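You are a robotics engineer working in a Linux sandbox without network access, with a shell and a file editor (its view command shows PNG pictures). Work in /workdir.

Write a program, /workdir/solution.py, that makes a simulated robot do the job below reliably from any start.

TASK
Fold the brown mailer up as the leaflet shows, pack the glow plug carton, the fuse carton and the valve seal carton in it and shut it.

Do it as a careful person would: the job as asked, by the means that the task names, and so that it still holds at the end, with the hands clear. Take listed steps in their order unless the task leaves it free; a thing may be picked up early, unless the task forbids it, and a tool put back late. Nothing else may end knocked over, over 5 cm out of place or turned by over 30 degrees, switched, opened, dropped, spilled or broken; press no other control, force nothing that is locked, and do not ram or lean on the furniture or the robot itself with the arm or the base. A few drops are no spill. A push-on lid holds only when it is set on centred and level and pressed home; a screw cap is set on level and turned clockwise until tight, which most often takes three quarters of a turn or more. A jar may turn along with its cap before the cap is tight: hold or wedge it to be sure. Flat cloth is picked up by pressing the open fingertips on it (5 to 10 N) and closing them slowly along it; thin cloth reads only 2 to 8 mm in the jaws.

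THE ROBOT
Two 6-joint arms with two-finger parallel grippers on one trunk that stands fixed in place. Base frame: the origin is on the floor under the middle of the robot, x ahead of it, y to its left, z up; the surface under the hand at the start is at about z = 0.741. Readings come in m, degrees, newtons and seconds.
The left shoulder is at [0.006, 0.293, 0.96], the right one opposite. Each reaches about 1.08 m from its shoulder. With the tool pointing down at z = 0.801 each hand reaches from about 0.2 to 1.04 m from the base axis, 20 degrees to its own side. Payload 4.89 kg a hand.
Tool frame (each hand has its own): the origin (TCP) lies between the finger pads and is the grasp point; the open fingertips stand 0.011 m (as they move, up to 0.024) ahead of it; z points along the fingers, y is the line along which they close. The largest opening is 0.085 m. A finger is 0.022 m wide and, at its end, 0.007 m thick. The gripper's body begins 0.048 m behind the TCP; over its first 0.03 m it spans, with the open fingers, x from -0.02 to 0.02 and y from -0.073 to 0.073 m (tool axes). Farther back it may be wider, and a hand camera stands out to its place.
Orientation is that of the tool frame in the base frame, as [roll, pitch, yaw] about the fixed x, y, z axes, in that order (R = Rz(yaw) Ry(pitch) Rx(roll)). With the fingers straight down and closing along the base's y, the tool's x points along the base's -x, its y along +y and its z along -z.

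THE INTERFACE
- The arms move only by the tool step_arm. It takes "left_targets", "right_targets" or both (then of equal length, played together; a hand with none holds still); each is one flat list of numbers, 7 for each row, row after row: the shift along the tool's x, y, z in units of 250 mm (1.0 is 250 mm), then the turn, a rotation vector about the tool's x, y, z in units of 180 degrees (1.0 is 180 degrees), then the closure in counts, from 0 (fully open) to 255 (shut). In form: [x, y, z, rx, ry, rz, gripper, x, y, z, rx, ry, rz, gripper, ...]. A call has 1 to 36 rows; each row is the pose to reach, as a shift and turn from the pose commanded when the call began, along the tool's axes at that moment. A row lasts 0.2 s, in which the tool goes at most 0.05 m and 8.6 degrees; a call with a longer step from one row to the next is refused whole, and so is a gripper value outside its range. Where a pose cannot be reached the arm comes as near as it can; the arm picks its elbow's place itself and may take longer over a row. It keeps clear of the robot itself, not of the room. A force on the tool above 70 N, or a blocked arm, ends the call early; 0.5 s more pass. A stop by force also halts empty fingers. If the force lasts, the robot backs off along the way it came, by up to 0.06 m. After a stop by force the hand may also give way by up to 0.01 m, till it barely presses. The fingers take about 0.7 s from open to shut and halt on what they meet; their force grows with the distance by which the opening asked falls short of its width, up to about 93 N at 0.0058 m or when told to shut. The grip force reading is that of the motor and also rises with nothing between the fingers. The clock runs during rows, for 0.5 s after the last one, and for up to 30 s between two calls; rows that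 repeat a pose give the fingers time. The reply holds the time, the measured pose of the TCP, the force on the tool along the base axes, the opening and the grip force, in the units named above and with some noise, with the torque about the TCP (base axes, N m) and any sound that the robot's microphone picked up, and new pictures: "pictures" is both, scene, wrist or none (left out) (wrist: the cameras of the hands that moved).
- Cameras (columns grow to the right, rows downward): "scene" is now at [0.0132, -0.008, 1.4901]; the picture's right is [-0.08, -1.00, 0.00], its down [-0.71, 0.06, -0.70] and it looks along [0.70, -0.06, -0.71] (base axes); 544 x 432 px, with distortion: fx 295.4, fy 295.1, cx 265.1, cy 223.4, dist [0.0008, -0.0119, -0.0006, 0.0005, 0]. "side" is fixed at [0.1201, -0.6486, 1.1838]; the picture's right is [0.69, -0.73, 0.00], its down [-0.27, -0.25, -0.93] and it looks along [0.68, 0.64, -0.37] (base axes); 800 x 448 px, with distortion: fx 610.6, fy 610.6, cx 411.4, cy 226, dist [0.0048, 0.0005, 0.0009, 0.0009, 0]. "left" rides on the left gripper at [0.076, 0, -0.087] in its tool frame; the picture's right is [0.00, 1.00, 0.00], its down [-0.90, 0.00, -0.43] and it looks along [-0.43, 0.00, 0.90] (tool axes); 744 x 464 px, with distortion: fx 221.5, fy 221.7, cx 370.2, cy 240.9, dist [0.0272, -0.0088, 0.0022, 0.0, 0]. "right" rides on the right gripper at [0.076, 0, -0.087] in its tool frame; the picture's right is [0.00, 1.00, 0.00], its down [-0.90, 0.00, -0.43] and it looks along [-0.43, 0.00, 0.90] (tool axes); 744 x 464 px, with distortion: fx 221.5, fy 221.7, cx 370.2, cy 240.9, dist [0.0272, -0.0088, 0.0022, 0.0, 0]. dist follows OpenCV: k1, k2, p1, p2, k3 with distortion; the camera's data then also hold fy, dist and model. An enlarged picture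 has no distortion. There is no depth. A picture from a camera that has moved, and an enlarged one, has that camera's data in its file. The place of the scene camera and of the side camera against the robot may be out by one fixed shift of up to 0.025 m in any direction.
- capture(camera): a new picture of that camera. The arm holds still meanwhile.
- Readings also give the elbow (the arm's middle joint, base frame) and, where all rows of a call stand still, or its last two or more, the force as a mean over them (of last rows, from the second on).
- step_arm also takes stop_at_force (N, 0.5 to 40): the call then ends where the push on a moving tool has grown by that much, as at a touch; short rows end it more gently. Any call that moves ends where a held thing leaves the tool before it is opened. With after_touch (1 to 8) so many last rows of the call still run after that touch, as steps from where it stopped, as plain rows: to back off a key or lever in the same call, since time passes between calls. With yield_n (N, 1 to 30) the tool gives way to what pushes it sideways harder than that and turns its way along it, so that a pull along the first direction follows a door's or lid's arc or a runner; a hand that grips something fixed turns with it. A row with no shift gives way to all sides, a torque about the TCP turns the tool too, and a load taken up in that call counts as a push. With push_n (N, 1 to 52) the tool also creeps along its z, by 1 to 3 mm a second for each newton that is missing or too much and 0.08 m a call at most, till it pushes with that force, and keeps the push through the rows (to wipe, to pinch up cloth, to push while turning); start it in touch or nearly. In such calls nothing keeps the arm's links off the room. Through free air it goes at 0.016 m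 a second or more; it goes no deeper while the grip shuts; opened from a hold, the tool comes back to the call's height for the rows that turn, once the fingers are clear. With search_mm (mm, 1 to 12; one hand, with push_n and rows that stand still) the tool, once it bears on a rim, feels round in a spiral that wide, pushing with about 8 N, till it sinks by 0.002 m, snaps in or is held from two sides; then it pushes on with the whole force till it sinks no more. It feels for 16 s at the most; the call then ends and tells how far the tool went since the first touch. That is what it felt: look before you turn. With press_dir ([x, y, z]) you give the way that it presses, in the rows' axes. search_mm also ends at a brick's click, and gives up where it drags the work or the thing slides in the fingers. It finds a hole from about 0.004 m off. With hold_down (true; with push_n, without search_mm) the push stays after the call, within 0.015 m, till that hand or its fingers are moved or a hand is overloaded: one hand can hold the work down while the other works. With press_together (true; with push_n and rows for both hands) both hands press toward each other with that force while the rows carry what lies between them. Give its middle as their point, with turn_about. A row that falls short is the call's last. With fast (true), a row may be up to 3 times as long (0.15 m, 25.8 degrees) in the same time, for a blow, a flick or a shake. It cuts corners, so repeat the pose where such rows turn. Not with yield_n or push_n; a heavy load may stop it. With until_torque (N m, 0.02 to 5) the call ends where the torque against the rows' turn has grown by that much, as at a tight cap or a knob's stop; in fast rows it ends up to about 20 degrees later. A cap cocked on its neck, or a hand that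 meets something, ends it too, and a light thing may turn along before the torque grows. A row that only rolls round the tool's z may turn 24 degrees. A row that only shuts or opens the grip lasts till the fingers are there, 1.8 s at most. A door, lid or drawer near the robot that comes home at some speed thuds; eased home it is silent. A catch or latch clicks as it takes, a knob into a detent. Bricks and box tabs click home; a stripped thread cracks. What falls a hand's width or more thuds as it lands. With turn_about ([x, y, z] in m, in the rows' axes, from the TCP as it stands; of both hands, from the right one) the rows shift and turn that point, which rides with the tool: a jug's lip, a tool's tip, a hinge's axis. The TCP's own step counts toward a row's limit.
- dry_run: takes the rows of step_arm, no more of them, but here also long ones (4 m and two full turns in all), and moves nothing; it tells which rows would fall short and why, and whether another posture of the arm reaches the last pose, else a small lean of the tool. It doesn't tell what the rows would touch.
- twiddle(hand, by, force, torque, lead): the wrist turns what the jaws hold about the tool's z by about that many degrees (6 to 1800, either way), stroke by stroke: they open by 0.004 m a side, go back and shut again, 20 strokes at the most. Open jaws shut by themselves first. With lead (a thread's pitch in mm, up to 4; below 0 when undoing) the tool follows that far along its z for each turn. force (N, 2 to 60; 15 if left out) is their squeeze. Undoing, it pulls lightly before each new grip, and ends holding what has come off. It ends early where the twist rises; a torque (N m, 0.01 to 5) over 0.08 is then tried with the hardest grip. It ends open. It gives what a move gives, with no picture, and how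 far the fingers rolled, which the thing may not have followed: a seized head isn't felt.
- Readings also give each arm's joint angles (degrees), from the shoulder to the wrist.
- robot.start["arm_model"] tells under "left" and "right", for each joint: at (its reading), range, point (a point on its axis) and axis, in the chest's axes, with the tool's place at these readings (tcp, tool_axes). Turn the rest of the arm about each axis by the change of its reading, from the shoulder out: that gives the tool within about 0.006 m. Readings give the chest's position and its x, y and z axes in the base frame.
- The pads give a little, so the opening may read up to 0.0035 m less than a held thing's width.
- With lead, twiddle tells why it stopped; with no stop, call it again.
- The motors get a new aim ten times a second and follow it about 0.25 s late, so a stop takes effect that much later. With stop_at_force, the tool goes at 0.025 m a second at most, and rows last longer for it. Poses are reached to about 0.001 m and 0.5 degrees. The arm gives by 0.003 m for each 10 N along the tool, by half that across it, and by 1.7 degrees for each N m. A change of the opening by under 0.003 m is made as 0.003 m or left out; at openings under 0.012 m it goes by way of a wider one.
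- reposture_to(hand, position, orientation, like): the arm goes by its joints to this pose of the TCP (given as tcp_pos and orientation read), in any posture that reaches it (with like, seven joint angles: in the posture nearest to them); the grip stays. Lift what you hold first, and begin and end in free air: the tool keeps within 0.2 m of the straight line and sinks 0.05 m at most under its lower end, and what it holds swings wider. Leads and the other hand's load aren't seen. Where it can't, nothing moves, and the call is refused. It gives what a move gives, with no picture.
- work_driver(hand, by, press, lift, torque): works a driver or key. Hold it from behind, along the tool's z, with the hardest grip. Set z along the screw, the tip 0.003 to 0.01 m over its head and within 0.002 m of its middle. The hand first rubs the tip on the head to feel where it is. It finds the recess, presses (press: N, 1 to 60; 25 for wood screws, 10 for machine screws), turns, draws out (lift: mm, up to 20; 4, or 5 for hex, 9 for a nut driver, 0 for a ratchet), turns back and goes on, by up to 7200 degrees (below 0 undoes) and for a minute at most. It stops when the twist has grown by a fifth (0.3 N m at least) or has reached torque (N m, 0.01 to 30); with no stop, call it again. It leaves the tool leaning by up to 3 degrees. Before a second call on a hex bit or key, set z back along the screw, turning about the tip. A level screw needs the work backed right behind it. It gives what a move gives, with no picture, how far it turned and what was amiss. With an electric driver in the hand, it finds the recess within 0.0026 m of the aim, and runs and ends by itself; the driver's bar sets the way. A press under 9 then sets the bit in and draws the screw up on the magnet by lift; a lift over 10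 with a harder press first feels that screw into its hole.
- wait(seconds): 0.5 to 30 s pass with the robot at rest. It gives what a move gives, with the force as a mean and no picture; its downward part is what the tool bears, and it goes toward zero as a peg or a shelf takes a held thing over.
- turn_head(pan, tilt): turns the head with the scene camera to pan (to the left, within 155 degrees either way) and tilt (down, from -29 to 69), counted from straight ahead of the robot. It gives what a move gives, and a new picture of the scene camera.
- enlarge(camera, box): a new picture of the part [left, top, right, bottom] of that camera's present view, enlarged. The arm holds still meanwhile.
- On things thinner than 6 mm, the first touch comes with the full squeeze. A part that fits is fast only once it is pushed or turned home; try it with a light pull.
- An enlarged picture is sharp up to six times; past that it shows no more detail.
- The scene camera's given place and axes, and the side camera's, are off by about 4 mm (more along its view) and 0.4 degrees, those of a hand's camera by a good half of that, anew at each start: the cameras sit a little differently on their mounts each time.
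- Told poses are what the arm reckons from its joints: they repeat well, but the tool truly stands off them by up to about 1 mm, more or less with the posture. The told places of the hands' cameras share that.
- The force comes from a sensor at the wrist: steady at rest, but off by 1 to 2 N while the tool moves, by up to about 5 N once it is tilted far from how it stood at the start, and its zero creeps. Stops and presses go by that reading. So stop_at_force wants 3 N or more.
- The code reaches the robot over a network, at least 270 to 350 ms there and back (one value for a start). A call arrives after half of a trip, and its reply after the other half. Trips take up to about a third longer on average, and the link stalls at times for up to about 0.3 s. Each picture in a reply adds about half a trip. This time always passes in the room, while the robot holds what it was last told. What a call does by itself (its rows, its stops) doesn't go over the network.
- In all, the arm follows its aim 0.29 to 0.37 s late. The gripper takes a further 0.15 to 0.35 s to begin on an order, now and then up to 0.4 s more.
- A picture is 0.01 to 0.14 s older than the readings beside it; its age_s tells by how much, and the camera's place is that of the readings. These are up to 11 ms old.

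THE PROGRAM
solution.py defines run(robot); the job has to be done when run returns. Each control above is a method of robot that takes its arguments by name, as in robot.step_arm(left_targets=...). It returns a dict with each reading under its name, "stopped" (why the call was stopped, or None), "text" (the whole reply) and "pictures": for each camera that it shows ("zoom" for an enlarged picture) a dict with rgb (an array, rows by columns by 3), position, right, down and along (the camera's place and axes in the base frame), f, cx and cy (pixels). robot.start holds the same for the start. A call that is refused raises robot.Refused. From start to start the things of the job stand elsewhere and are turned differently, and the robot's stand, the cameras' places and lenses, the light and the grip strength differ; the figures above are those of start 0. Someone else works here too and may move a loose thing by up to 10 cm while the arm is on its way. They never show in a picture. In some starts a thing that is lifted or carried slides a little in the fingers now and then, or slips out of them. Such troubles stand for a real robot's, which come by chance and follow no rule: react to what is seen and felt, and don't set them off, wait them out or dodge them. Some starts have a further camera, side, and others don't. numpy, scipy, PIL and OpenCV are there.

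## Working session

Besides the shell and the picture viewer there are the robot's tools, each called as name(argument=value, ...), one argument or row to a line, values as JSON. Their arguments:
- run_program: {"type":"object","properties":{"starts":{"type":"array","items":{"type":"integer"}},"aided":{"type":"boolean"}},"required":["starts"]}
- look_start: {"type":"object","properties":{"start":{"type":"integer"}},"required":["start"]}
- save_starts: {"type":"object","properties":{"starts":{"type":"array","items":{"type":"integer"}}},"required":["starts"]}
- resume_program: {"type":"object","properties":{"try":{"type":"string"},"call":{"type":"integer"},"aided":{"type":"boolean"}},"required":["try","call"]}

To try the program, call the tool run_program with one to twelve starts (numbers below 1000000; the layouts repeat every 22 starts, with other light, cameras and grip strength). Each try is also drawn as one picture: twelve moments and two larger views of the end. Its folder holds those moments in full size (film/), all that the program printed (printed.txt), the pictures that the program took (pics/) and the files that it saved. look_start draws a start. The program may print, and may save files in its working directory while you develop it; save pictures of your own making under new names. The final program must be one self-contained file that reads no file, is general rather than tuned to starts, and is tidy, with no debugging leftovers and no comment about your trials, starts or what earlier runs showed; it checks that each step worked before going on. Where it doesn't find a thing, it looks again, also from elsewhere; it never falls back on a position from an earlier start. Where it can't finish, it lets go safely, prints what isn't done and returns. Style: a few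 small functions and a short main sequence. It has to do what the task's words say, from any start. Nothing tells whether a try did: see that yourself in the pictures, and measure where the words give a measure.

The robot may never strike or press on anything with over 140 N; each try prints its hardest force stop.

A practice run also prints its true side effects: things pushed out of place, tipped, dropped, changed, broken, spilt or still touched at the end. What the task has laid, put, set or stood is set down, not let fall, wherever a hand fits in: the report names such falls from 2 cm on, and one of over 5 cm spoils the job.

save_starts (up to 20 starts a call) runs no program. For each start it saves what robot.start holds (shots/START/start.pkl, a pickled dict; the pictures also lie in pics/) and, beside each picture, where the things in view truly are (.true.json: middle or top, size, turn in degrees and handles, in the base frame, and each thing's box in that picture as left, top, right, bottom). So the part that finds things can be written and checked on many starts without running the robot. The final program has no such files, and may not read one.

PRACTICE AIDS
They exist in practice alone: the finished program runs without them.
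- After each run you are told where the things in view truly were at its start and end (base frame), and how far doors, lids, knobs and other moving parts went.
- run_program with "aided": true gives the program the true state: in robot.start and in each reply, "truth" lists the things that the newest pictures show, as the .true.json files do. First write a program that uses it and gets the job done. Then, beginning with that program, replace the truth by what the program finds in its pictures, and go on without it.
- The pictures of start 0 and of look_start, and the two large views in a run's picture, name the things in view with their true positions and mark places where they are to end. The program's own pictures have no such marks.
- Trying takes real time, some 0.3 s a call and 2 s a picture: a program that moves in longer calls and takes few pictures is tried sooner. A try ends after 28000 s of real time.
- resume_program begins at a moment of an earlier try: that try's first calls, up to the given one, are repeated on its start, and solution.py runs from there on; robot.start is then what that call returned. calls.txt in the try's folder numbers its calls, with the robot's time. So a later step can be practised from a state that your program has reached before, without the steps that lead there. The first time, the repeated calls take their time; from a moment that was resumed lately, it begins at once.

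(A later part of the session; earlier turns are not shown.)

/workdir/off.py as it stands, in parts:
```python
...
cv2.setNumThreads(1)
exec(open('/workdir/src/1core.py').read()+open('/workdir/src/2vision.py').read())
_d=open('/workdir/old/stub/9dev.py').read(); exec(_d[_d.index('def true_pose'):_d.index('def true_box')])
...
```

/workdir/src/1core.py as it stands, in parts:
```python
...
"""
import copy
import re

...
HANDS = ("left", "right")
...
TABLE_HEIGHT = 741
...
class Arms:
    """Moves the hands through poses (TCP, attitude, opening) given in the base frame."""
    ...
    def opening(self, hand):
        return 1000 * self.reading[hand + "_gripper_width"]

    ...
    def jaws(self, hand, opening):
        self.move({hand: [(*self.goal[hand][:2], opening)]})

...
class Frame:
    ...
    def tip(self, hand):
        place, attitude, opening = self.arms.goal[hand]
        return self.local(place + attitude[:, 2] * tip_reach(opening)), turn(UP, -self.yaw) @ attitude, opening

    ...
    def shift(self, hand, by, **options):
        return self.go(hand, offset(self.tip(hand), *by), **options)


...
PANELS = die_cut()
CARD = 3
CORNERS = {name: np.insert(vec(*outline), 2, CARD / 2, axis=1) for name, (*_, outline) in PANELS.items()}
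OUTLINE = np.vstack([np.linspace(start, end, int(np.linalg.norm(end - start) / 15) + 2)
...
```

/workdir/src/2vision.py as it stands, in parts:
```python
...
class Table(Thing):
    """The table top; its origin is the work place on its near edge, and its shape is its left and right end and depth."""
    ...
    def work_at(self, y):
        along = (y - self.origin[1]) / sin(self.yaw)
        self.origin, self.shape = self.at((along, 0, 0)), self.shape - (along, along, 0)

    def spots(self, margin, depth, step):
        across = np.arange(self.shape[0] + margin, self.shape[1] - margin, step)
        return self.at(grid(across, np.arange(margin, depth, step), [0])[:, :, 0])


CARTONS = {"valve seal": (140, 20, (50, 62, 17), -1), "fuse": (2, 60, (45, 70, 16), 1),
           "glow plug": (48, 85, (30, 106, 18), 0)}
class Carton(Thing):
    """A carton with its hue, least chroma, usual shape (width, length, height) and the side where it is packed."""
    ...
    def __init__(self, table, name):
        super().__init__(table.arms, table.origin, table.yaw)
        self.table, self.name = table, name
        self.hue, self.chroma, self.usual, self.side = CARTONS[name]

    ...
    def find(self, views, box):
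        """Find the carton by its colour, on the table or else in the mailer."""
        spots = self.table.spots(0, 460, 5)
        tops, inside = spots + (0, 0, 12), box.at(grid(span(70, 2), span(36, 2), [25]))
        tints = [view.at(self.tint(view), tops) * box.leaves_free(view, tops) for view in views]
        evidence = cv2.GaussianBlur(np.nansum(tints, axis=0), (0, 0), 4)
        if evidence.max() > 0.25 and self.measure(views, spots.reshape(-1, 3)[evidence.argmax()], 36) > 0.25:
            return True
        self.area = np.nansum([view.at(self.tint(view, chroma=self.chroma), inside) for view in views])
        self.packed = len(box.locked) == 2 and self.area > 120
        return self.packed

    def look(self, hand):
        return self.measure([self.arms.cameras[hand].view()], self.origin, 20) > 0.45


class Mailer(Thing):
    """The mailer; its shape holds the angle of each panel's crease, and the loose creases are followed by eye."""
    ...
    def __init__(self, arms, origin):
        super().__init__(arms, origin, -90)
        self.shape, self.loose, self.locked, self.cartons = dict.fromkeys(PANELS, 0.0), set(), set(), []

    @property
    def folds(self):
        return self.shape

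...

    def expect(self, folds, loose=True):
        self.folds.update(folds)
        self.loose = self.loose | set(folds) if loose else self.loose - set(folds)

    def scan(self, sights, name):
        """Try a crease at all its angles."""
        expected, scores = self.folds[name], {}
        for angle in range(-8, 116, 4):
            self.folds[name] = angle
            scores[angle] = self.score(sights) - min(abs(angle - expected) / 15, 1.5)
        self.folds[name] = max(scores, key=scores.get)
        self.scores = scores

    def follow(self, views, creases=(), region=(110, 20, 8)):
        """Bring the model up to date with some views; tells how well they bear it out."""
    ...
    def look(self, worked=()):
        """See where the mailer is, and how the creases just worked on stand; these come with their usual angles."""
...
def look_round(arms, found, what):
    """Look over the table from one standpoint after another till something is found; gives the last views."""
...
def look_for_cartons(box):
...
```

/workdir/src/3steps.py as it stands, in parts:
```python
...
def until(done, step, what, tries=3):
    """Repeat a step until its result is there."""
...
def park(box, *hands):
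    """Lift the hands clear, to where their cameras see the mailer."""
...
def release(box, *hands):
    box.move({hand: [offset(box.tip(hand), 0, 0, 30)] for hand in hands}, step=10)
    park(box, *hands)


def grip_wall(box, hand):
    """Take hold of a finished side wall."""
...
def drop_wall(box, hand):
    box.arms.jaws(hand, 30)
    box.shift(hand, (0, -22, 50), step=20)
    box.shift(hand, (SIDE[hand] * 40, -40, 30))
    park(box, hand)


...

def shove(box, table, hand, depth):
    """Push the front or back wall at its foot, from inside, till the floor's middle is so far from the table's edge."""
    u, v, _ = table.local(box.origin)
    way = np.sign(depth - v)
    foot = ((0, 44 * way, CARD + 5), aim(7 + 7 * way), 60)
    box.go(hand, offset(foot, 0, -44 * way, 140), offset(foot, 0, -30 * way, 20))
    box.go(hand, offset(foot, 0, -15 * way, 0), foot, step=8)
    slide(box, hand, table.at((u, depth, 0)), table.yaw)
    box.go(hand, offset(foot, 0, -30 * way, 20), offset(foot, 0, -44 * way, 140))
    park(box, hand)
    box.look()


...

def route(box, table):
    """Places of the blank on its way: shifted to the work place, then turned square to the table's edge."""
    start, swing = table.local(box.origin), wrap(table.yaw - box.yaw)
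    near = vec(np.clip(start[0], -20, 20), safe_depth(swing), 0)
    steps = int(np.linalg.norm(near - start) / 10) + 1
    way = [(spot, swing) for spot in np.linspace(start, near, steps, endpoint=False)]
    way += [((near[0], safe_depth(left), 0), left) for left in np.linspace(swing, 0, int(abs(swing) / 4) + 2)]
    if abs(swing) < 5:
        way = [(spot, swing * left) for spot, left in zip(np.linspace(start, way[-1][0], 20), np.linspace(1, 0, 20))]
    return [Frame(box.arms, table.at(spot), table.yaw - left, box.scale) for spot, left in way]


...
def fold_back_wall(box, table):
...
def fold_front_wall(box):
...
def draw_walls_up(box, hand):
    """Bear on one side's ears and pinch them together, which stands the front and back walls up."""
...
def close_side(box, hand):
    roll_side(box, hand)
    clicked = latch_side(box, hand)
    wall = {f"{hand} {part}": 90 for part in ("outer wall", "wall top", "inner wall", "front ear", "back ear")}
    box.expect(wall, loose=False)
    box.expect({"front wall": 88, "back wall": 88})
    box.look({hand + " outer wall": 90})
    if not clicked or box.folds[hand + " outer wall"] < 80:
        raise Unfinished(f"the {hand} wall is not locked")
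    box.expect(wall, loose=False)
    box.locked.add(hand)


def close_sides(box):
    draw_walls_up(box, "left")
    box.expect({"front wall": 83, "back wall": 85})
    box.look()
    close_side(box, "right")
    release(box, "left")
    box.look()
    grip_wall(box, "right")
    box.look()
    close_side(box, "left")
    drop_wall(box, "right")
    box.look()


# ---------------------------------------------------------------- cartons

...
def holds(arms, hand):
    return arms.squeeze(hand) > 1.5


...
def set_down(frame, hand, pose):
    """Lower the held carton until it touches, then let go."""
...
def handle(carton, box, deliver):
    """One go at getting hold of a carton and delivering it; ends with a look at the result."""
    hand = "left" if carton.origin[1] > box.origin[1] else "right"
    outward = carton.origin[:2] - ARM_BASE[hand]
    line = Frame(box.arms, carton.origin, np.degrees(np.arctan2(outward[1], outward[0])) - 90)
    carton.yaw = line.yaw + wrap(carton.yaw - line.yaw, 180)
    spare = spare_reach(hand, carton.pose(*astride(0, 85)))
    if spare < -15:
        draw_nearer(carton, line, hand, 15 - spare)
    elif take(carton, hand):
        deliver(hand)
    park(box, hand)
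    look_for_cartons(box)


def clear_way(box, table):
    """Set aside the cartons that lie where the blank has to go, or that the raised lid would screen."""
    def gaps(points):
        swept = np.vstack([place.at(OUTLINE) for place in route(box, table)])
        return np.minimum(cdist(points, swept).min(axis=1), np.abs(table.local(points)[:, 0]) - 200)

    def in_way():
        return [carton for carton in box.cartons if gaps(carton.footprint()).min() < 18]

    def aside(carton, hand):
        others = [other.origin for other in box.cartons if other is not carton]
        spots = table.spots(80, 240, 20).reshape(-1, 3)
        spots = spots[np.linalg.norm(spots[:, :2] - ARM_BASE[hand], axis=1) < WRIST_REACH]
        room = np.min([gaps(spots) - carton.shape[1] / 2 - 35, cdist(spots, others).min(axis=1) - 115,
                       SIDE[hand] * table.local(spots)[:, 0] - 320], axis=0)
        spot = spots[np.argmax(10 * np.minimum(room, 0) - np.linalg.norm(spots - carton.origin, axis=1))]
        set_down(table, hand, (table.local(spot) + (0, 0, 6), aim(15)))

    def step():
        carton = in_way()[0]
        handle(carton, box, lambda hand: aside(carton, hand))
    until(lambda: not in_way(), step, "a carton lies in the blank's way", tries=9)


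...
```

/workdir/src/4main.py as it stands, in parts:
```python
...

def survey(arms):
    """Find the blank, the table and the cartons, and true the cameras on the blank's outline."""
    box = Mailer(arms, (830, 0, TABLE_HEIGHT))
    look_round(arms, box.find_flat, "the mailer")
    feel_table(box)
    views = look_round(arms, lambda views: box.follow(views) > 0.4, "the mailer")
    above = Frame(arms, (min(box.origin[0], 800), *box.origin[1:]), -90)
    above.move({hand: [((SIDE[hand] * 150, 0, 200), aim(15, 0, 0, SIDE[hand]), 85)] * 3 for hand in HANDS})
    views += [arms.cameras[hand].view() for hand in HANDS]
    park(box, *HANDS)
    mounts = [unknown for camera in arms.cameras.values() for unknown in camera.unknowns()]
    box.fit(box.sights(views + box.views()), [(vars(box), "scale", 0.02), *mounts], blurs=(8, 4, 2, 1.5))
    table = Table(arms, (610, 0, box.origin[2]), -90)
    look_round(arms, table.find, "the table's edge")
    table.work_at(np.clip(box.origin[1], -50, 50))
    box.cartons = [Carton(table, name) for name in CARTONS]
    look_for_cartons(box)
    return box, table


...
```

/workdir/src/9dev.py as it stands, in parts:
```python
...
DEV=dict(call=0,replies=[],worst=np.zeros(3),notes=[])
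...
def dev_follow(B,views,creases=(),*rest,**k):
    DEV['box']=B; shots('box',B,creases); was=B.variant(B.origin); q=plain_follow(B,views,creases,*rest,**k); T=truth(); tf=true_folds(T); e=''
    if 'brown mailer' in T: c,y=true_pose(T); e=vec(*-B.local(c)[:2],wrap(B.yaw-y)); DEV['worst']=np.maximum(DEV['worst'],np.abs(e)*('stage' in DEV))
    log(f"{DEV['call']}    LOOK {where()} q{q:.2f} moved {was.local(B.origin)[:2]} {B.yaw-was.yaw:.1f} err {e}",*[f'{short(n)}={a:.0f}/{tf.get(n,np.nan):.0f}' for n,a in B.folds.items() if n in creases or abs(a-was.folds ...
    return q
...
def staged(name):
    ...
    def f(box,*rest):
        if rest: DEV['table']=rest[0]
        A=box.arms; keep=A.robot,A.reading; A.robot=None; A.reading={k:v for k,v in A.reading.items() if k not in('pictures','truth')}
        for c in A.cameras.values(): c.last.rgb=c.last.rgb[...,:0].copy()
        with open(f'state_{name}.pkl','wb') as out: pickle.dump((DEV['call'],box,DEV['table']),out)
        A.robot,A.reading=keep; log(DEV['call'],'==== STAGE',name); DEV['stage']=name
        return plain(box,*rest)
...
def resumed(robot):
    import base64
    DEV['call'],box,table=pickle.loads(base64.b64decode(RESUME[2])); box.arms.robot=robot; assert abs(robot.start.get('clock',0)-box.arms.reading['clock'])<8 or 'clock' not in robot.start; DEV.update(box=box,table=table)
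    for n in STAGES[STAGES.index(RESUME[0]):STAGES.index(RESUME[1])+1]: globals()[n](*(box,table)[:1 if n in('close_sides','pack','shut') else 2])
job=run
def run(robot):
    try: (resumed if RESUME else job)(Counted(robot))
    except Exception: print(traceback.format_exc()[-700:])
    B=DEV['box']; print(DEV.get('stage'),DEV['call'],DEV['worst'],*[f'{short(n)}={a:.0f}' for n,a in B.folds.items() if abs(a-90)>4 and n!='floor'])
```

View /workdir/runs/060_start133/film.png

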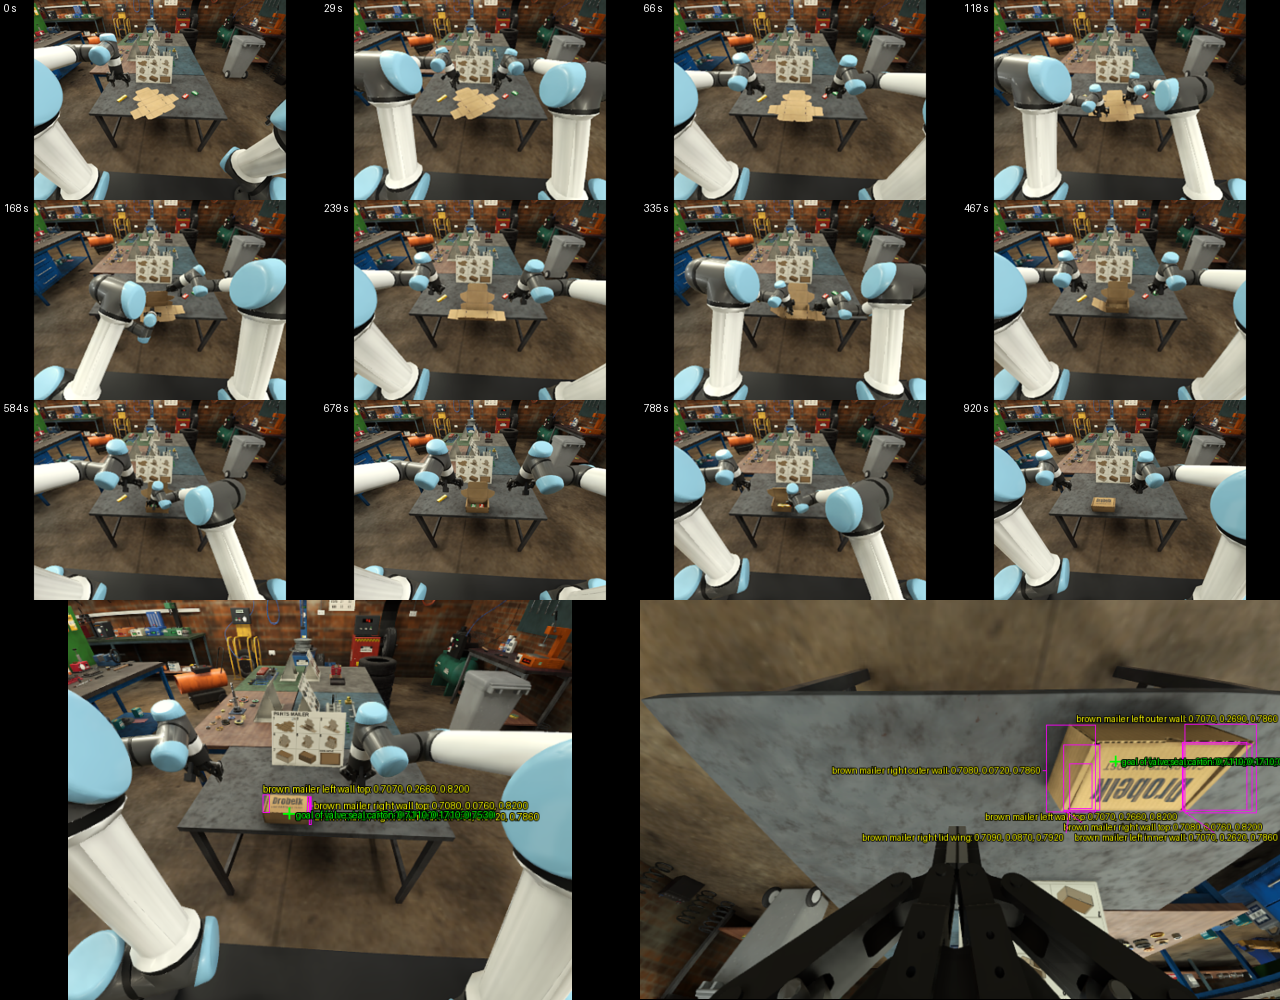

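```bash
cd /workdir; cp -r src old/src_060; python3 - <<'E'
def rep(a,b):
    global s
    assert a in s,a; s=s.replace(a,b)
p='src/2vision.py'; s=open(p).read()
rep("self.table.spots(0, 460, 5)","self.table.spots(15, 460, 5)")
rep("        self.scores = scores\n","")
open(p,'w').write(s)
p='src/3steps.py'; s=open(p).read()
rep(s[s.index('def close_sides'):s.index('# ---------------------------------------------------------------- cartons')],'''def close_right_side(box):
    draw_walls_up(box, "left")
    box.expect({"front wall": 83, "back wall": 85})
    box.look()
    close_side(box, "right")
    release(box, "left")
    box.look()


def close_left_side(box):
    grip_wall(box, "right")
    box.look()
    close_side(box, "left")
    drop_wall(box, "right")
    box.look()


def close_sides(box):
    if "right" not in box.locked:
        close_right_side(box)
    if "left" not in box.locked:
        close_left_side(box)


''')
# the table rides on the box
import re
s=s.replace('(box, table)','(box)').replace('(box, table, ','(box, ')
s=re.sub(r'(?<![\w. ])table\.(?=\w)','box.table.',s); s=re.sub(r'(?<= )table\.(?=\w)','box.table.',s)
rep('set_down(table,','set_down(box.table,')
open(p,'w').write(s)
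p='src/4main.py'; s=open(p).read()
s=s[:s.index('    table = Table(')]+'''    box.table = Table(arms, (610, 0, box.origin[2]), -90)
    look_round(arms, box.table.find, "the table's edge")
    box.table.work_at(np.clip(box.origin[1], -50, 50))
    box.cartons = [Carton(box.table, name) for name in CARTONS]


def raise_walls(box):
    until(lambda: box.folds["back wall"] > 64, lambda: fold_back_wall(box), "the back wall is not raised")
    until(lambda: box.folds["front wall"] > 62, lambda: fold_front_wall(box), "the front wall is not raised")


def let_go(box):
    """Set down what the hands hold, open them and draw them back along their fingers."""
    for hand in HANDS:
        (_, _, height), attitude, _ = box.tip(hand)
        if holds(box.arms, hand) and box.arms.opening(hand) > 20:
            box.shift(hand, (0, 0, -height), step=4, stop_at_force=4)
        if holds(box.arms, hand):
            box.arms.jaws(hand, min(85, box.arms.opening(hand) + 15))
        if height < 200:
            box.shift(hand, -90 * attitude[:, 2], step=5, stop_at_force=30)
    park(box, *HANDS)


def persist(stage, box):
    """Do a stage; after a mishap let go, see how the mailer stands and go on from there."""
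    for _ in range(2):
        try:
            return stage(box)
        except Unfinished as mishap:
            print(f"Trying again, since {mishap}.")
        let_go(box)
        look_round(box.arms, lambda views: box.follow(views, box.free_creases(), (300, 60, 10)) > 0.3, "the mailer")
    stage(box)


def run(robot):
    box = Mailer(Arms(robot), (830, 0, TABLE_HEIGHT))
    job = {"folding the mailer": (survey, clear_way, raise_walls, prepare_sides, close_sides),
           "packing the cartons": (pack,),
           "shutting the mailer": (fold_lid_flaps, shut)}
    try:
        for part in list(job):
            for stage in job[part]:
                persist(stage, box)
            del job[part]
    except (Unfinished, robot.Refused) as trouble:
        print(f"Not done: {', '.join(job)} ({trouble}).")
        with contextlib.suppress(Unfinished, robot.Refused):
            let_go(box)
'''
rep('''def survey(arms):
    """Find the blank, the table and the cartons, and true the cameras on the blank's outline."""
    box = Mailer(arms, (830, 0, TABLE_HEIGHT))
''','''def survey(box):
    """Find the blank and the table, and true the cameras on the blank's outline."""
    arms = box.arms
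''')
open(p,'w').write(s)
p='src/3steps.py'; s=open(p).read()
rep('''    until(lambda: not in_way(), step,''','''    look_for_cartons(box)
    until(lambda: not in_way(), step,''')
open(p,'w').write(s)
p='src/1core.py'; s=open(p).read()
rep("import copy\n","import contextlib\nimport copy\n")
open(p,'w').write(s)
p='src/2vision.py'; s=open(p).read()
rep('''        self.shape, self.loose, self.locked, self.cartons = dict.fromkeys(PANELS, 0.0), set(), set(), []
''','''        self.shape, self.loose, self.locked = dict.fromkeys(PANELS, 0.0), set(), set()
        self.table, self.cartons = None, []
''')
rep('''    def expect(self''','''    def free_creases(self):
        parts = [f"{hand} {part}" for hand in HANDS if hand not in self.locked for part in SIDE_PARTS[:3]]
        return ["back wall", "front wall", *parts, "lid", "tuck flap", "left lid wing", "right lid wing"]

    def expect(self''')
rep("        self.table, self.name = table, name\n        self.hue, self.chroma, self.usual, self.side = CARTONS[name]","        self.name, (self.hue, self.chroma, self.usual, self.side) = name, CARTONS[name]")
rep("self.table.spots(15","box.table.spots(15")
open(p,'w').write(s)
p='src/1core.py'; s=open(p).read()
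rep("CARD = 3\n",'SIDE_PARTS = "front ear", "back ear", "outer wall", "wall top", "inner wall"\nCARD = 3\n')
open(p,'w').write(s)
p='src/3steps.py'; s=open(p).read()
rep('("outer wall", "wall top", "inner wall", "front ear", "back ear")','SIDE_PARTS')
open(p,'w').write(s)
p='src/9dev.py'; s=open(p).read()
rep("        if rest: DEV['table']=rest[0]\n","")
rep("(DEV['call'],box,DEV['table'])","(DEV['call'],box)")
rep("DEV['call'],box,table=pickle","DEV['call'],box=pickle"); rep("DEV.update(box=box,table=table)","DEV.update(box=box)")
rep("globals()[n](*(box,table)[:1 if n in('close_sides','pack','shut') else 2])","persist(globals()[n],box)")
rep("        with open(f'state_{name}.pkl','wb')","        with open(f'state_{name}{2 if DEV.get(\"stage\")==name else \"\"}.pkl','wb')")
rep("or abs(a-tf.get(n,a))>4]","or abs(a-tf.get(n,a))>(12 if 'top' in n or 'inner' in n else 6.5)]")
rep("if abs(a-90)>4 and","if abs(a-92)>8 and")
open(p,'w').write(s)
E
grep -n "table" src/3steps.py | grep -v "box.table" | cut -c1-130; cat ex.sh; sh mk.sh; python3 -c "import ast;ast.parse(open('solution.py').read())"
```

```text
60:    """Move the mailer over the table with the hand that holds it."""
67:    """Push the front or back wall at its foot, from inside, till the floor's middle is so far from the table's edge."""
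79:# ---------------------------------------------------------------- bringing the blank to the table's edge
88:    """How far in a turned blank must lie: a panel that is wholly off the table catches on its edge."""
94:    """Places of the blank on its way: shifted to the work place, then turned square to the table's edge."""
106:    """Pose with one finger on the table in a notch, its pad and its side against the card's edges."""
153:    """Lay the blank square to the table's edge with its front wall overhanging."""
157:    until(done, lambda: drag_blank(box), "the blank is not at the table's edge", tries=10)
174:    """See-saw the blank on the table's edge, put a finger under its far end and pin the floor."""
257:    """Lift a side flap by the corner that overhangs the table, so that it stays off the table."""
278:          f"the {hand} flap does not overhang the table")
# ex.sh RUN_startS STAGE FILE : resume state of STAGE, then run experiment(box, table) from FILE
sh /workdir/mk.sh $1 $2 $2; cat $3 >> /workdir/solution.py; echo "$2=lambda box,*r: experiment(box,DEV['table'])" >> /workdir/solution.py
```

run_program(
  starts=[135,136,138,139,146,148],
  aided=true,
)

```text
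start 135: the program ran to its end; ended at 844 s after 411 calls; force stops 0; side effects: none; picture: runs/061_start135/film.png
truly, at the start (base frame, m): brown mailer middle [0.756, -0.029, 0.733], turned -133.0 degrees; glow plug carton middle [0.747, 0.321, 0.74], turned -24.0 degrees; brown mailer inside top [0.759, -0.032, 0.735], turned -133.0 degrees; fuse carton middle [0.719, -0.311, 0.74], turned -131.0 degrees; valve seal carton middle [0.881, -0.372, 0.74], turned 164.0 degrees; brown mailer right inner wall middle [0.615, -0.182, 0.733], turned to 0.0 degrees (shut 90.0, open 0.0); brown mailer right lid wing middle [0.812, -0.234, 0.733], turned to 0.0 degrees (shut 90.0, open 0.0); brown mailer front wall middle [0.689, 0.032, 0.733], turned to 0.0 degrees (shut 90.0, open 0.0); brown mailer right back ear middle [0.74, -0.178, 0.733], turned to 0.0 degrees (shut 90.0, open 0.0); brown mailer right wall top middle [0.64, -0.155, 0.733], turned to 0.0 degrees (shut 90.0, open 0.0); brown mailer right front ear middle [0.608, -0.057, 0.733], turned to -0.0 degrees (shut 90.0, open 0.0); brown mailer right outer wall middle [0.665, -0.127, 0.733], turned to -0.0 degrees (shut 90.0, open 0.0); brown mailer left front ear middle [0.771, 0.12, 0.733], turned to -0.0 degrees (shut 90.0, open 0.0); brown mailer lid middle [0.888, -0.152, 0.733], turned to -0.0 degrees (shut 90.0, open 0.0)
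truly, at the end (base frame, m): brown mailer middle [0.702, 0.162, 0.733], turned -90.0 degrees; glow plug carton middle [0.689, 0.172, 0.759], turned -91.0 degrees; brown mailer inside top [0.706, 0.162, 0.735], turned -90.0 degrees; fuse carton middle [0.704, 0.122, 0.743], turned 179.0 degrees; valve seal carton middle [0.707, 0.195, 0.743], turned 179.0 degrees; brown mailer left wall top middle [0.702, 0.257, 0.802], turned to 90.7 degrees (shut 90.0, open 0.0); brown mailer right wall top middle [0.702, 0.067, 0.802], turned to 87.9 degrees (shut 90.0, open 0.0); brown mailer left front ear middle [0.671, 0.257, 0.767], turned to 89.5 degrees (shut 90.0, open 0.0); brown mailer left outer wall middle [0.702, 0.261, 0.768], turned to 89.6 degrees (shut 90.0, open 0.0); brown mailer right front ear middle [0.671, 0.067, 0.767], turned to 89.5 degrees (shut 90.0, open 0.0); brown mailer right outer wall middle [0.702, 0.064, 0.768], turned to 89.6 degrees (shut 90.0, open 0.0); brown mailer left inner wall middle [0.702, 0.254, 0.768], turned to 88.7 degrees (shut 90.0, open 0.0); brown mailer left lid wing middle [0.704, 0.245, 0.775], turned to 98.5 degrees (shut 90.0, open 0.0); brown mailer right inner wall middle [0.702, 0.071, 0.769], turned to 91.5 degrees (shut 90.0, open 0.0); brown mailer right lid wing middle [0.704, 0.079, 0.775], turned to 97.6 degrees (shut 90.0, open 0.0); brown mailer left back ear middle [0.733, 0.257, 0.766], turned to 89.5 degrees (shut 90.0, open 0.0)
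truly, parts that move: brown mailer right inner wall turns from 90 (shut) to 0 (open) degrees: 0 at the start, 0 to 101.8 on the way, 91.5 at the end; brown mailer right lid wing turns from 90 (shut) to 0 (open) degrees: 0 at the start, 0 to 167.9 on the way, 97.6 at the end; brown mailer front wall turns from 90 (shut) to 0 (open) degrees: 0 at the start, -4 to 133.7 on the way, 89.5 at the end; brown mailer right back ear turns from 90 (shut) to 0 (open) degrees: 0 at the start, -16 to 150.2 on the way, 89.5 at the end; brown mailer right wall top turns from 90 (shut) to 0 (open) degrees: 0 at the start, 0 to 88.4 on the way, 87.9 at the end; brown mailer right front ear turns from 90 (shut) to 0 (open) degrees: -0 at the start, -0 to 151.7 on the way, 89.5 at the end; brown mailer right outer wall turns from 90 (shut) to 0 (open) degrees: -0 at the start, -0 to 90.5 on the way, 89.6 at the end; brown mailer left front ear turns from 90 (shut) to 0 (open) degrees: -0 at the start, -0 to 152.7 on the way, 89.5 at the end
shut 411 [1.5 0.7 0.7] tf=84

start 136: the program ran to its end; ended at 617 s after 311 calls; force stops 0; side effects: none; picture: runs/061_start136/film.png
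truly, at the start (base frame, m): brown mailer middle [0.765, 0.032, 0.751], turned -93.0 degrees; glow plug carton middle [0.708, 0.433, 0.758], turned 84.0 degrees; brown mailer inside top [0.769, 0.031, 0.753], turned -93.0 degrees; fuse carton middle [0.626, -0.299, 0.757], turned -164.0 degrees; valve seal carton middle [0.644, -0.181, 0.759], turned 166.0 degrees; brown mailer right front ear middle [0.669, -0.083, 0.751], turned to -0.0 degrees (shut 90.0, open 0.0); brown mailer right inner wall middle [0.753, -0.176, 0.751], turned to 0.0 degrees (shut 90.0, open 0.0); brown mailer right wall top middle [0.755, -0.139, 0.751], turned to 0.0 degrees (shut 90.0, open 0.0); brown mailer left front ear middle [0.682, 0.157, 0.751], turned to -0.0 degrees (shut 90.0, open 0.0); brown mailer left inner wall middle [0.777, 0.239, 0.751], turned to 0.0 degrees (shut 90.0, open 0.0); brown mailer right outer wall middle [0.758, -0.101, 0.751], turned to -0.0 degrees (shut 90.0, open 0.0); brown mailer left wall top middle [0.775, 0.202, 0.751], turned to 0.0 degrees (shut 90.0, open 0.0); brown mailer left outer wall middle [0.772, 0.164, 0.751], turned to -0.0 degrees (shut 90.0, open 0.0); brown mailer front wall middle [0.674, 0.037, 0.751], turned to 0.0 degrees (shut 90.0, open 0.0); brown mailer right back ear middle [0.848, -0.093, 0.751], turned to 0.0 degrees (shut 90.0, open 0.0); brown mailer left back ear middle [0.861, 0.146, 0.751], turned to 0.0 degrees (shut 90.0, open 0.0)
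truly, at the end (base frame, m): brown mailer middle [0.665, 0.034, 0.798], turned -91.0 degrees; glow plug carton middle [0.708, 0.433, 0.758], turned 84.0 degrees; brown mailer inside top [0.669, 0.034, 0.796], turned -91.0 degrees; fuse carton middle [0.626, -0.299, 0.757], turned -164.0 degrees; valve seal carton middle [0.741, -0.298, 0.759], turned 179.0 degrees; brown mailer left inner wall middle [0.726, 0.217, 0.837], turned to -0.0 degrees (shut 90.0, open 0.0); brown mailer right inner wall middle [0.721, -0.149, 0.837], turned to 0.0 degrees (shut 90.0, open 0.0); brown mailer left wall top middle [0.706, 0.188, 0.824], turned to 0.0 degrees (shut 90.0, open 0.0); brown mailer right wall top middle [0.702, -0.12, 0.824], turned to 0.1 degrees (shut 90.0, open 0.0); brown mailer left front ear middle [0.67, 0.135, 0.868], turned to 77.0 degrees (shut 90.0, open 0.0); brown mailer right front ear middle [0.667, -0.064, 0.868], turned to 81.7 degrees (shut 90.0, open 0.0); brown mailer left outer wall middle [0.685, 0.159, 0.81], turned to 39.3 degrees (shut 90.0, open 0.0); brown mailer right outer wall middle [0.682, -0.091, 0.811], turned to 40.0 degrees (shut 90.0, open 0.0); brown mailer left back ear middle [0.731, 0.133, 0.776], turned to 77.8 degrees (shut 90.0, open 0.0); brown mailer right back ear middle [0.728, -0.067, 0.776], turned to 78.4 degrees (shut 90.0, open 0.0); brown mailer front wall middle [0.646, 0.035, 0.878], turned to 53.1 degrees (shut 90.0, open 0.0)
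truly, parts that move: brown mailer right front ear turns from 90 (shut) to 0 (open) degrees: -0 at the start, -0 to 152.4 on the way, 81.7 at the end; brown mailer right inner wall turns from 90 (shut) to 0 (open) degrees: 0 at the start, 0 to 0.1 on the way, 0 at the end; brown mailer right wall top turns from 90 (shut) to 0 (open) degrees: 0 at the start, 0 to 0.3 on the way, 0.1 at the end; brown mailer left front ear turns from 90 (shut) to 0 (open) degrees: -0 at the start, -0 to 149.2 on the way, 77 at the end; brown mailer left inner wall turns from 90 (shut) to 0 (open) degrees: 0 at the start, 0 to 0 on the way, -0 at the end; brown mailer right outer wall turns from 90 (shut) to 0 (open) degrees: -0 at the start, -0 to 89.4 on the way, 40 at the end; brown mailer left wall top turns from 90 (shut) to 0 (open) degrees: 0 at the start, 0 to 0.1 on the way, 0 at the end; brown mailer left outer wall turns from 90 (shut) to 0 (open) degrees: -0 at the start, -0 to 89.9 on the way, 39.3 at the end
Trying again, since the mailer is not to be seen where it was.
Trying again, since the mailer is not to be seen where it was.
Not done: folding the mailer, packing the cartons, shutting the mailer (the mailer is not to be seen where it was).
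prepare_sides 311 [ 1.8 87.2  1.1] fw=55 bw=60 l=1 tf=4 lfe=79 lbe=73 low=41 lwt=0 liw=0 llw=4 rfe=82 rbe=76 row=40 rwt=0 riw=0 rlw=-8

start 138: the program ran to its end; ended at 913 s after 440 calls; force stops 0; side effects: none; picture: runs/061_start138/film.png
truly, at the start (base frame, m): brown mailer middle [0.735, 0.075, 0.734], turned -86.0 degrees; glow plug carton middle [0.943, 0.32, 0.741], turned -5.0 degrees; brown mailer inside top [0.739, 0.076, 0.735], turned -86.0 degrees; fuse carton middle [0.864, -0.173, 0.741], turned 132.0 degrees; valve seal carton middle [0.694, -0.278, 0.741], turned 106.0 degrees; brown mailer left inner wall middle [0.721, 0.283, 0.734], turned to 0.0 degrees (shut 90.0, open 0.0); brown mailer left wall top middle [0.723, 0.246, 0.734], turned to 0.0 degrees (shut 90.0, open 0.0); brown mailer left outer wall middle [0.726, 0.208, 0.734], turned to -0.0 degrees (shut 90.0, open 0.0); brown mailer left front ear middle [0.637, 0.189, 0.734], turned to -0.0 degrees (shut 90.0, open 0.0); brown mailer right front ear middle [0.653, -0.05, 0.734], turned to -0.0 degrees (shut 90.0, open 0.0); brown mailer right inner wall middle [0.749, -0.132, 0.734], turned to 0.0 degrees (shut 90.0, open 0.0); brown mailer left back ear middle [0.816, 0.201, 0.734], turned to 0.0 degrees (shut 90.0, open 0.0); brown mailer right wall top middle [0.746, -0.095, 0.734], turned to 0.0 degrees (shut 90.0, open 0.0); brown mailer right outer wall middle [0.744, -0.057, 0.734], turned to -0.0 degrees (shut 90.0, open 0.0); brown mailer front wall middle [0.644, 0.069, 0.734], turned to 0.0 degrees (shut 90.0, open 0.0); brown mailer left lid wing middle [0.907, 0.2, 0.734], turned to 0.0 degrees (shut 90.0, open 0.0)
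truly, at the end (base frame, m): brown mailer middle [0.681, 0.17, 0.734], turned -91.0 degrees; glow plug carton middle [0.666, 0.17, 0.76], turned -91.0 degrees; brown mailer inside top [0.685, 0.17, 0.735], turned -91.0 degrees; fuse carton middle [0.682, 0.132, 0.744], turned 179.0 degrees; valve seal carton middle [0.684, 0.206, 0.744], turned 178.0 degrees; brown mailer left wall top middle [0.682, 0.266, 0.803], turned to 91.6 degrees (shut 90.0, open 0.0); brown mailer right wall top middle [0.68, 0.075, 0.803], turned to 89.0 degrees (shut 90.0, open 0.0); brown mailer left front ear middle [0.65, 0.266, 0.767], turned to 89.5 degrees (shut 90.0, open 0.0); brown mailer left outer wall middle [0.682, 0.269, 0.769], turned to 89.6 degrees (shut 90.0, open 0.0); brown mailer right front ear middle [0.648, 0.076, 0.767], turned to 89.5 degrees (shut 90.0, open 0.0); brown mailer right outer wall middle [0.68, 0.072, 0.769], turned to 89.6 degrees (shut 90.0, open 0.0); brown mailer left inner wall middle [0.682, 0.262, 0.769], turned to 87.8 degrees (shut 90.0, open 0.0); brown mailer left lid wing middle [0.683, 0.254, 0.775], turned to 97.8 degrees (shut 90.0, open 0.0); brown mailer right inner wall middle [0.68, 0.079, 0.769], turned to 90.4 degrees (shut 90.0, open 0.0); brown mailer right lid wing middle [0.681, 0.087, 0.775], turned to 97.8 degrees (shut 90.0, open 0.0); brown mailer left back ear middle [0.712, 0.265, 0.766], turned to 89.5 degrees (shut 90.0, open 0.0)
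truly, parts that move: brown mailer left inner wall turns from 90 (shut) to 0 (open) degrees: 0 at the start, 0 to 109.2 on the way, 87.8 at the end; brown mailer left wall top turns from 90 (shut) to 0 (open) degrees: 0 at the start, 0 to 93 on the way, 91.6 at the end; brown mailer left outer wall turns from 90 (shut) to 0 (open) degrees: -0 at the start, -0 to 90.3 on the way, 89.6 at the end; brown mailer left front ear turns from 90 (shut) to 0 (open) degrees: -0 at the start, -0 to 151.3 on the way, 89.5 at the end; brown mailer right front ear turns from 90 (shut) to 0 (open) degrees: -0 at the start, -0 to 151.4 on the way, 89.5 at the end; brown mailer right inner wall turns from 90 (shut) to 0 (open) degrees: 0 at the start, 0 to 109.6 on the way, 90.4 at the end; brown mailer left back ear turns from 90 (shut) to 0 (open) degrees: 0 at the start, -16.7 to 151 on the way, 89.5 at the end; brown mailer right wall top turns from 90 (shut) to 0 (open) degrees: 0 at the start, 0 to 91.5 on the way, 89 at the end
shut 440 [1.5 1.9 0.6] l=100

start 139: the program ran to its end; ended at 819 s after 420 calls; force stops 0; side effects: post seals on the floor; post seals was dropped, not set down; valve seal carton was let fall 95 cm into its place; picture: runs/061_start139/film.png
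truly, at the start (base frame, m): brown mailer middle [0.756, 0.078, 0.735], turned -116.0 degrees; glow plug carton middle [0.684, 0.424, 0.743], turned 146.0 degrees; brown mailer inside top [0.76, 0.076, 0.736], turned -116.0 degrees; fuse carton middle [0.923, -0.281, 0.741], turned -173.0 degrees; valve seal carton middle [0.717, -0.209, 0.742], turned 163.0 degrees; brown mailer left front ear middle [0.729, 0.225, 0.735], turned to -0.0 degrees (shut 90.0, open 0.0); brown mailer right inner wall middle [0.664, -0.109, 0.735], turned to 0.0 degrees (shut 90.0, open 0.0); brown mailer right wall top middle [0.681, -0.075, 0.735], turned to 0.0 degrees (shut 90.0, open 0.0); brown mailer left inner wall middle [0.848, 0.264, 0.735], turned to 0.0 degrees (shut 90.0, open 0.0); brown mailer left wall top middle [0.832, 0.231, 0.735], turned to 0.0 degrees (shut 90.0, open 0.0); brown mailer left outer wall middle [0.815, 0.197, 0.735], turned to -0.0 degrees (shut 90.0, open 0.0); brown mailer right outer wall middle [0.697, -0.042, 0.735], turned to -0.0 degrees (shut 90.0, open 0.0); brown mailer front wall middle [0.675, 0.118, 0.735], turned to 0.0 degrees (shut 90.0, open 0.0); brown mailer right back ear middle [0.783, -0.07, 0.735], turned to 0.0 degrees (shut 90.0, open 0.0); brown mailer right front ear middle [0.623, 0.01, 0.735], turned to -0.0 degrees (shut 90.0, open 0.0); brown mailer right lid wing middle [0.868, -0.103, 0.735], turned to 0.0 degrees (shut 90.0, open 0.0)
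truly, at the end (base frame, m): brown mailer middle [0.692, 0.067, 0.735], turned -86.0 degrees; glow plug carton middle [0.684, 0.424, 0.743], turned 146.0 degrees; brown mailer inside top [0.696, 0.067, 0.736], turned -86.0 degrees; fuse carton middle [0.923, -0.281, 0.741], turned -173.0 degrees; valve seal carton middle [0.535, -0.229, 0.002], turned 130.0 degrees; brown mailer left lid wing middle [0.744, 0.183, 0.858], turned to -0.9 degrees (shut 90.0, open 0.0); brown mailer right lid wing middle [0.758, -0.042, 0.858], turned to 1.1 degrees (shut 90.0, open 0.0); brown mailer left wall top middle [0.686, 0.162, 0.804], turned to 88.6 degrees (shut 90.0, open 0.0); brown mailer right wall top middle [0.698, -0.028, 0.804], turned to 85.4 degrees (shut 90.0, open 0.0); brown mailer right front ear middle [0.667, -0.03, 0.768], turned to 89.5 degrees (shut 90.0, open 0.0); brown mailer left outer wall middle [0.686, 0.165, 0.769], turned to 89.6 degrees (shut 90.0, open 0.0); brown mailer left front ear middle [0.655, 0.16, 0.768], turned to 89.5 degrees (shut 90.0, open 0.0); brown mailer right outer wall middle [0.699, -0.032, 0.769], turned to 89.6 degrees (shut 90.0, open 0.0); brown mailer left inner wall middle [0.687, 0.158, 0.77], turned to 90.8 degrees (shut 90.0, open 0.0); brown mailer right inner wall middle [0.698, -0.024, 0.77], turned to 94.0 degrees (shut 90.0, open 0.0); brown mailer left back ear middle [0.718, 0.164, 0.768], turned to 89.5 degrees (shut 90.0, open 0.0)
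truly, parts that move: brown mailer left front ear turns from 90 (shut) to 0 (open) degrees: -0 at the start, -0 to 152.8 on the way, 89.5 at the end; brown mailer right inner wall turns from 90 (shut) to 0 (open) degrees: 0 at the start, 0 to 109.8 on the way, 94 at the end; brown mailer right wall top turns from 90 (shut) to 0 (open) degrees: 0 at the start, 0 to 87.2 on the way, 85.4 at the end; brown mailer left inner wall turns from 90 (shut) to 0 (open) degrees: 0 at the start, 0 to 109.2 on the way, 90.8 at the end; brown mailer left wall top turns from 90 (shut) to 0 (open) degrees: 0 at the start, 0 to 89 on the way, 88.6 at the end; brown mailer left outer wall turns from 90 (shut) to 0 (open) degrees: -0 at the start, -0 to 90.3 on the way, 89.6 at the end; brown mailer right outer wall turns from 90 (shut) to 0 (open) degrees: -0 at the start, -0 to 90.3 on the way, 89.6 at the end; brown mailer front wall turns from 90 (shut) to 0 (open) degrees: 0 at the start, -3.6 to 131.1 on the way, 89.4 at the end
Trying again, since a carton is not to be seen.
Trying again, since a carton is not to be seen.
Not done: packing the cartons, shutting the mailer (a carton is not to be seen).
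pack 420 [1.5 1.7 0.9] fw=78 l=1 tf=0 llw=0 rlw=0

start 146: the program ran to its end; ended at 1282 s after 629 calls; force stops 0; side effects: post fuses on the floor; post fuses was dropped, not set down; picture: runs/061_start146/film.png
truly, at the start (base frame, m): brown mailer middle [0.868, 0.075, 0.741], turned 60.0 degrees; glow plug carton middle [0.846, 0.332, 0.748], turned -77.0 degrees; brown mailer inside top [0.864, 0.077, 0.742], turned 60.0 degrees; fuse carton middle [0.764, -0.259, 0.748], turned -75.0 degrees; valve seal carton middle [0.956, -0.307, 0.748], turned -37.0 degrees; brown mailer tuck flap middle [0.637, 0.208, 0.741], turned to -0.0 degrees (shut 90.0, open 0.0); brown mailer left inner wall middle [0.764, -0.105, 0.741], turned to 0.0 degrees (shut 90.0, open 0.0); brown mailer lid middle [0.711, 0.166, 0.741], turned to -0.0 degrees (shut 90.0, open 0.0); brown mailer right lid wing middle [0.768, 0.263, 0.741], turned to 0.0 degrees (shut 90.0, open 0.0); brown mailer left wall top middle [0.782, -0.073, 0.741], turned to 0.0 degrees (shut 90.0, open 0.0); brown mailer left lid wing middle [0.655, 0.068, 0.741], turned to 0.0 degrees (shut 90.0, open 0.0); brown mailer back wall middle [0.789, 0.121, 0.741], turned to -0.0 degrees (shut 90.0, open 0.0); brown mailer left outer wall middle [0.801, -0.04, 0.741], turned to -0.0 degrees (shut 90.0, open 0.0); brown mailer left front ear middle [0.885, -0.073, 0.741], turned to -0.0 degrees (shut 90.0, open 0.0); brown mailer right back ear middle [0.85, 0.224, 0.741], turned to 0.0 degrees (shut 90.0, open 0.0); brown mailer left back ear middle [0.73, 0.016, 0.741], turned to 0.0 degrees (shut 90.0, open 0.0)
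truly, at the end (base frame, m): brown mailer middle [0.708, 0.077, 0.741], turned -86.0 degrees; glow plug carton middle [0.668, 0.448, 0.748], turned 4.0 degrees; brown mailer inside top [0.712, 0.077, 0.742], turned -86.0 degrees; fuse carton middle [0.325, -0.692, 0.008], turned -64.0 degrees; valve seal carton middle [0.711, 0.112, 0.751], turned 3.0 degrees; brown mailer left lid wing middle [0.761, 0.193, 0.865], turned to -0.8 degrees (shut 90.0, open 0.0); brown mailer right lid wing middle [0.774, -0.032, 0.865], turned to 1.1 degrees (shut 90.0, open 0.0); brown mailer left wall top middle [0.702, 0.172, 0.81], turned to 87.7 degrees (shut 90.0, open 0.0); brown mailer right wall top middle [0.714, -0.018, 0.81], turned to 85.4 degrees (shut 90.0, open 0.0); brown mailer right front ear middle [0.682, -0.02, 0.774], turned to 89.5 degrees (shut 90.0, open 0.0); brown mailer left outer wall middle [0.702, 0.175, 0.776], turned to 89.6 degrees (shut 90.0, open 0.0); brown mailer left front ear middle [0.671, 0.17, 0.774], turned to 89.5 degrees (shut 90.0, open 0.0); brown mailer right outer wall middle [0.714, -0.022, 0.776], turned to 89.6 degrees (shut 90.0, open 0.0); brown mailer left inner wall middle [0.703, 0.168, 0.776], turned to 91.7 degrees (shut 90.0, open 0.0); brown mailer right inner wall middle [0.714, -0.015, 0.777], turned to 94.0 degrees (shut 90.0, open 0.0); brown mailer left back ear middle [0.734, 0.174, 0.774], turned to 89.5 degrees (shut 90.0, open 0.0)
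truly, parts that move: brown mailer tuck flap turns from 90 (shut) to 0 (open) degrees: -0 at the start, -0 to 1.6 on the way, 1 at the end; brown mailer left inner wall turns from 90 (shut) to 0 (open) degrees: 0 at the start, 0 to 109.3 on the way, 91.7 at the end; brown mailer lid turns from 90 (shut) to 0 (open) degrees: -0 at the start, -4.8 to 9.1 on the way, -1.3 at the end; brown mailer right lid wing turns from 90 (shut) to 0 (open) degrees: 0 at the start, 0 to 1.2 on the way, 1.1 at the end; brown mailer left wall top turns from 90 (shut) to 0 (open) degrees: 0 at the start, 0 to 90.6 on the way, 87.7 at the end; brown mailer left lid wing turns from 90 (shut) to 0 (open) degrees: 0 at the start, -0.8 to 0 on the way, -0.8 at the end; brown mailer back wall turns from 90 (shut) to 0 (open) degrees: -0 at the start, -0.6 to 142.1 on the way, 89.3 at the end; brown mailer left outer wall turns from 90 (shut) to 0 (open) degrees: -0 at the start, -0 to 90.3 on the way, 89.6 at the end
Trying again, since the mailer is not to be seen where it was.
Trying again, since a carton is not to be seen.
Trying again, since a carton is not to be seen.
Not done: packing the cartons, shutting the mailer (a carton is not to be seen).
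pack 629 [72.2 49.8 37.1] fw=76 l=-0 tf=0 llw=0 rlw=0

start 148: the program ran to its end; ended at 348 s after 195 calls; force stops 0; side effects: none; picture: runs/061_start148/film.png
truly, at the start (base frame, m): brown mailer middle [0.81, -0.209, 0.738], turned 135.0 degrees; glow plug carton middle [0.834, 0.135, 0.746], turned -128.0 degrees; brown mailer inside top [0.807, -0.212, 0.739], turned 135.0 degrees; fuse carton middle [0.796, -0.557, 0.745], turned -92.0 degrees; valve seal carton middle [1.021, -0.54, 0.745], turned 58.0 degrees; brown mailer right inner wall middle [0.663, -0.062, 0.738], turned to 0.0 degrees (shut 90.0, open 0.0); brown mailer right wall top middle [0.689, -0.088, 0.738], turned to -0.0 degrees (shut 90.0, open 0.0); brown mailer tuck flap middle [0.622, -0.397, 0.738], turned to -0.0 degrees (shut 90.0, open 0.0); brown mailer right outer wall middle [0.716, -0.115, 0.738], turned to -0.0 degrees (shut 90.0, open 0.0); brown mailer right front ear middle [0.789, -0.06, 0.738], turned to -0.0 degrees (shut 90.0, open 0.0); brown mailer right back ear middle [0.662, -0.187, 0.738], turned to 0.0 degrees (shut 90.0, open 0.0); brown mailer lid middle [0.683, -0.336, 0.738], turned to -0.0 degrees (shut 90.0, open 0.0); brown mailer left lid wing middle [0.763, -0.416, 0.738], turned to 0.0 degrees (shut 90.0, open 0.0); brown mailer right lid wing middle [0.603, -0.257, 0.738], turned to 0.0 degrees (shut 90.0, open 0.0)
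truly, at the end (base frame, m): brown mailer middle [0.811, -0.089, 0.738], turned -172.0 degrees; glow plug carton middle [0.842, 0.258, 0.746], turned 173.0 degrees; brown mailer inside top [0.812, -0.093, 0.739], turned -172.0 degrees; fuse carton middle [0.796, -0.557, 0.745], turned -92.0 degrees; valve seal carton middle [1.021, -0.54, 0.745], turned 58.0 degrees; brown mailer right lid wing middle [0.724, -0.284, 0.738], turned to 0.0 degrees (shut 90.0, open 0.0); brown mailer tuck flap middle [0.848, -0.353, 0.738], turned to 0.0 degrees (shut 90.0, open 0.0); brown mailer lid middle [0.836, -0.268, 0.738], turned to 0.0 degrees (shut 90.0, open 0.0); brown mailer right back ear middle [0.704, -0.195, 0.738], turned to 0.0 degrees (shut 90.0, open 0.0); brown mailer front wall middle [0.799, 0.0, 0.738], turned to 0.0 degrees (shut 90.0, open 0.0); brown mailer right front ear middle [0.68, -0.017, 0.738], turned to -0.0 degrees (shut 90.0, open 0.0); brown mailer back wall middle [0.824, -0.18, 0.738], turned to -0.0 degrees (shut 90.0, open 0.0); brown mailer left lid wing middle [0.947, -0.253, 0.738], turned to 0.1 degrees (shut 90.0, open 0.0); brown mailer left front ear middle [0.918, 0.016, 0.738], turned to 0.0 degrees (shut 90.0, open 0.0); brown mailer right outer wall middle [0.679, -0.108, 0.738], turned to 0.0 degrees (shut 90.0, open 0.0); brown mailer right wall top middle [0.642, -0.113, 0.738], turned to 0.0 degrees (shut 90.0, open 0.0)
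truly, parts that move: brown mailer right inner wall turns from 90 (shut) to 0 (open) degrees: 0 at the start, 0 to 0 on the way, -0 at the end; brown mailer right wall top turns from 90 (shut) to 0 (open) degrees: -0 at the start, -0 to -0 on the way, 0 at the end; brown mailer tuck flap turns from 90 (shut) to 0 (open) degrees: -0 at the start, -0 to -0 on the way, 0 at the end; brown mailer right outer wall turns from 90 (shut) to 0 (open) degrees: -0 at the start, -0 to 0.1 on the way, 0 at the end; brown mailer right front ear turns from 90 (shut) to 0 (open) degrees: -0 at the start, -0 to 0.2 on the way, -0 at the end; brown mailer right back ear turns from 90 (shut) to 0 (open) degrees: 0 at the start, 0 to 0 on the way, 0 at the end; brown mailer lid turns from 90 (shut) to 0 (open) degrees: -0 at the start, -0 to 0.3 on the way, 0 at the end; brown mailer left lid wing turns from 90 (shut) to 0 (open) degrees: 0 at the start, 0 to 0.6 on the way, 0.1 at the end
Trying again, since the mailer is not to be seen where it was.
Trying again, since the mailer is not to be seen where it was.
Not done: folding the mailer, packing the cartons, shutting the mailer (the blank is not at the table's edge).
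raise_walls 195 [102.5  34.7  45.4] fw=0 bw=0 l=0 tf=0 lfe=0 lbe=0 low=0 lwt=0 liw=0 llw=0 rfe=0 rbe=0 row=0 rwt=0 riw=0 rlw=0
```

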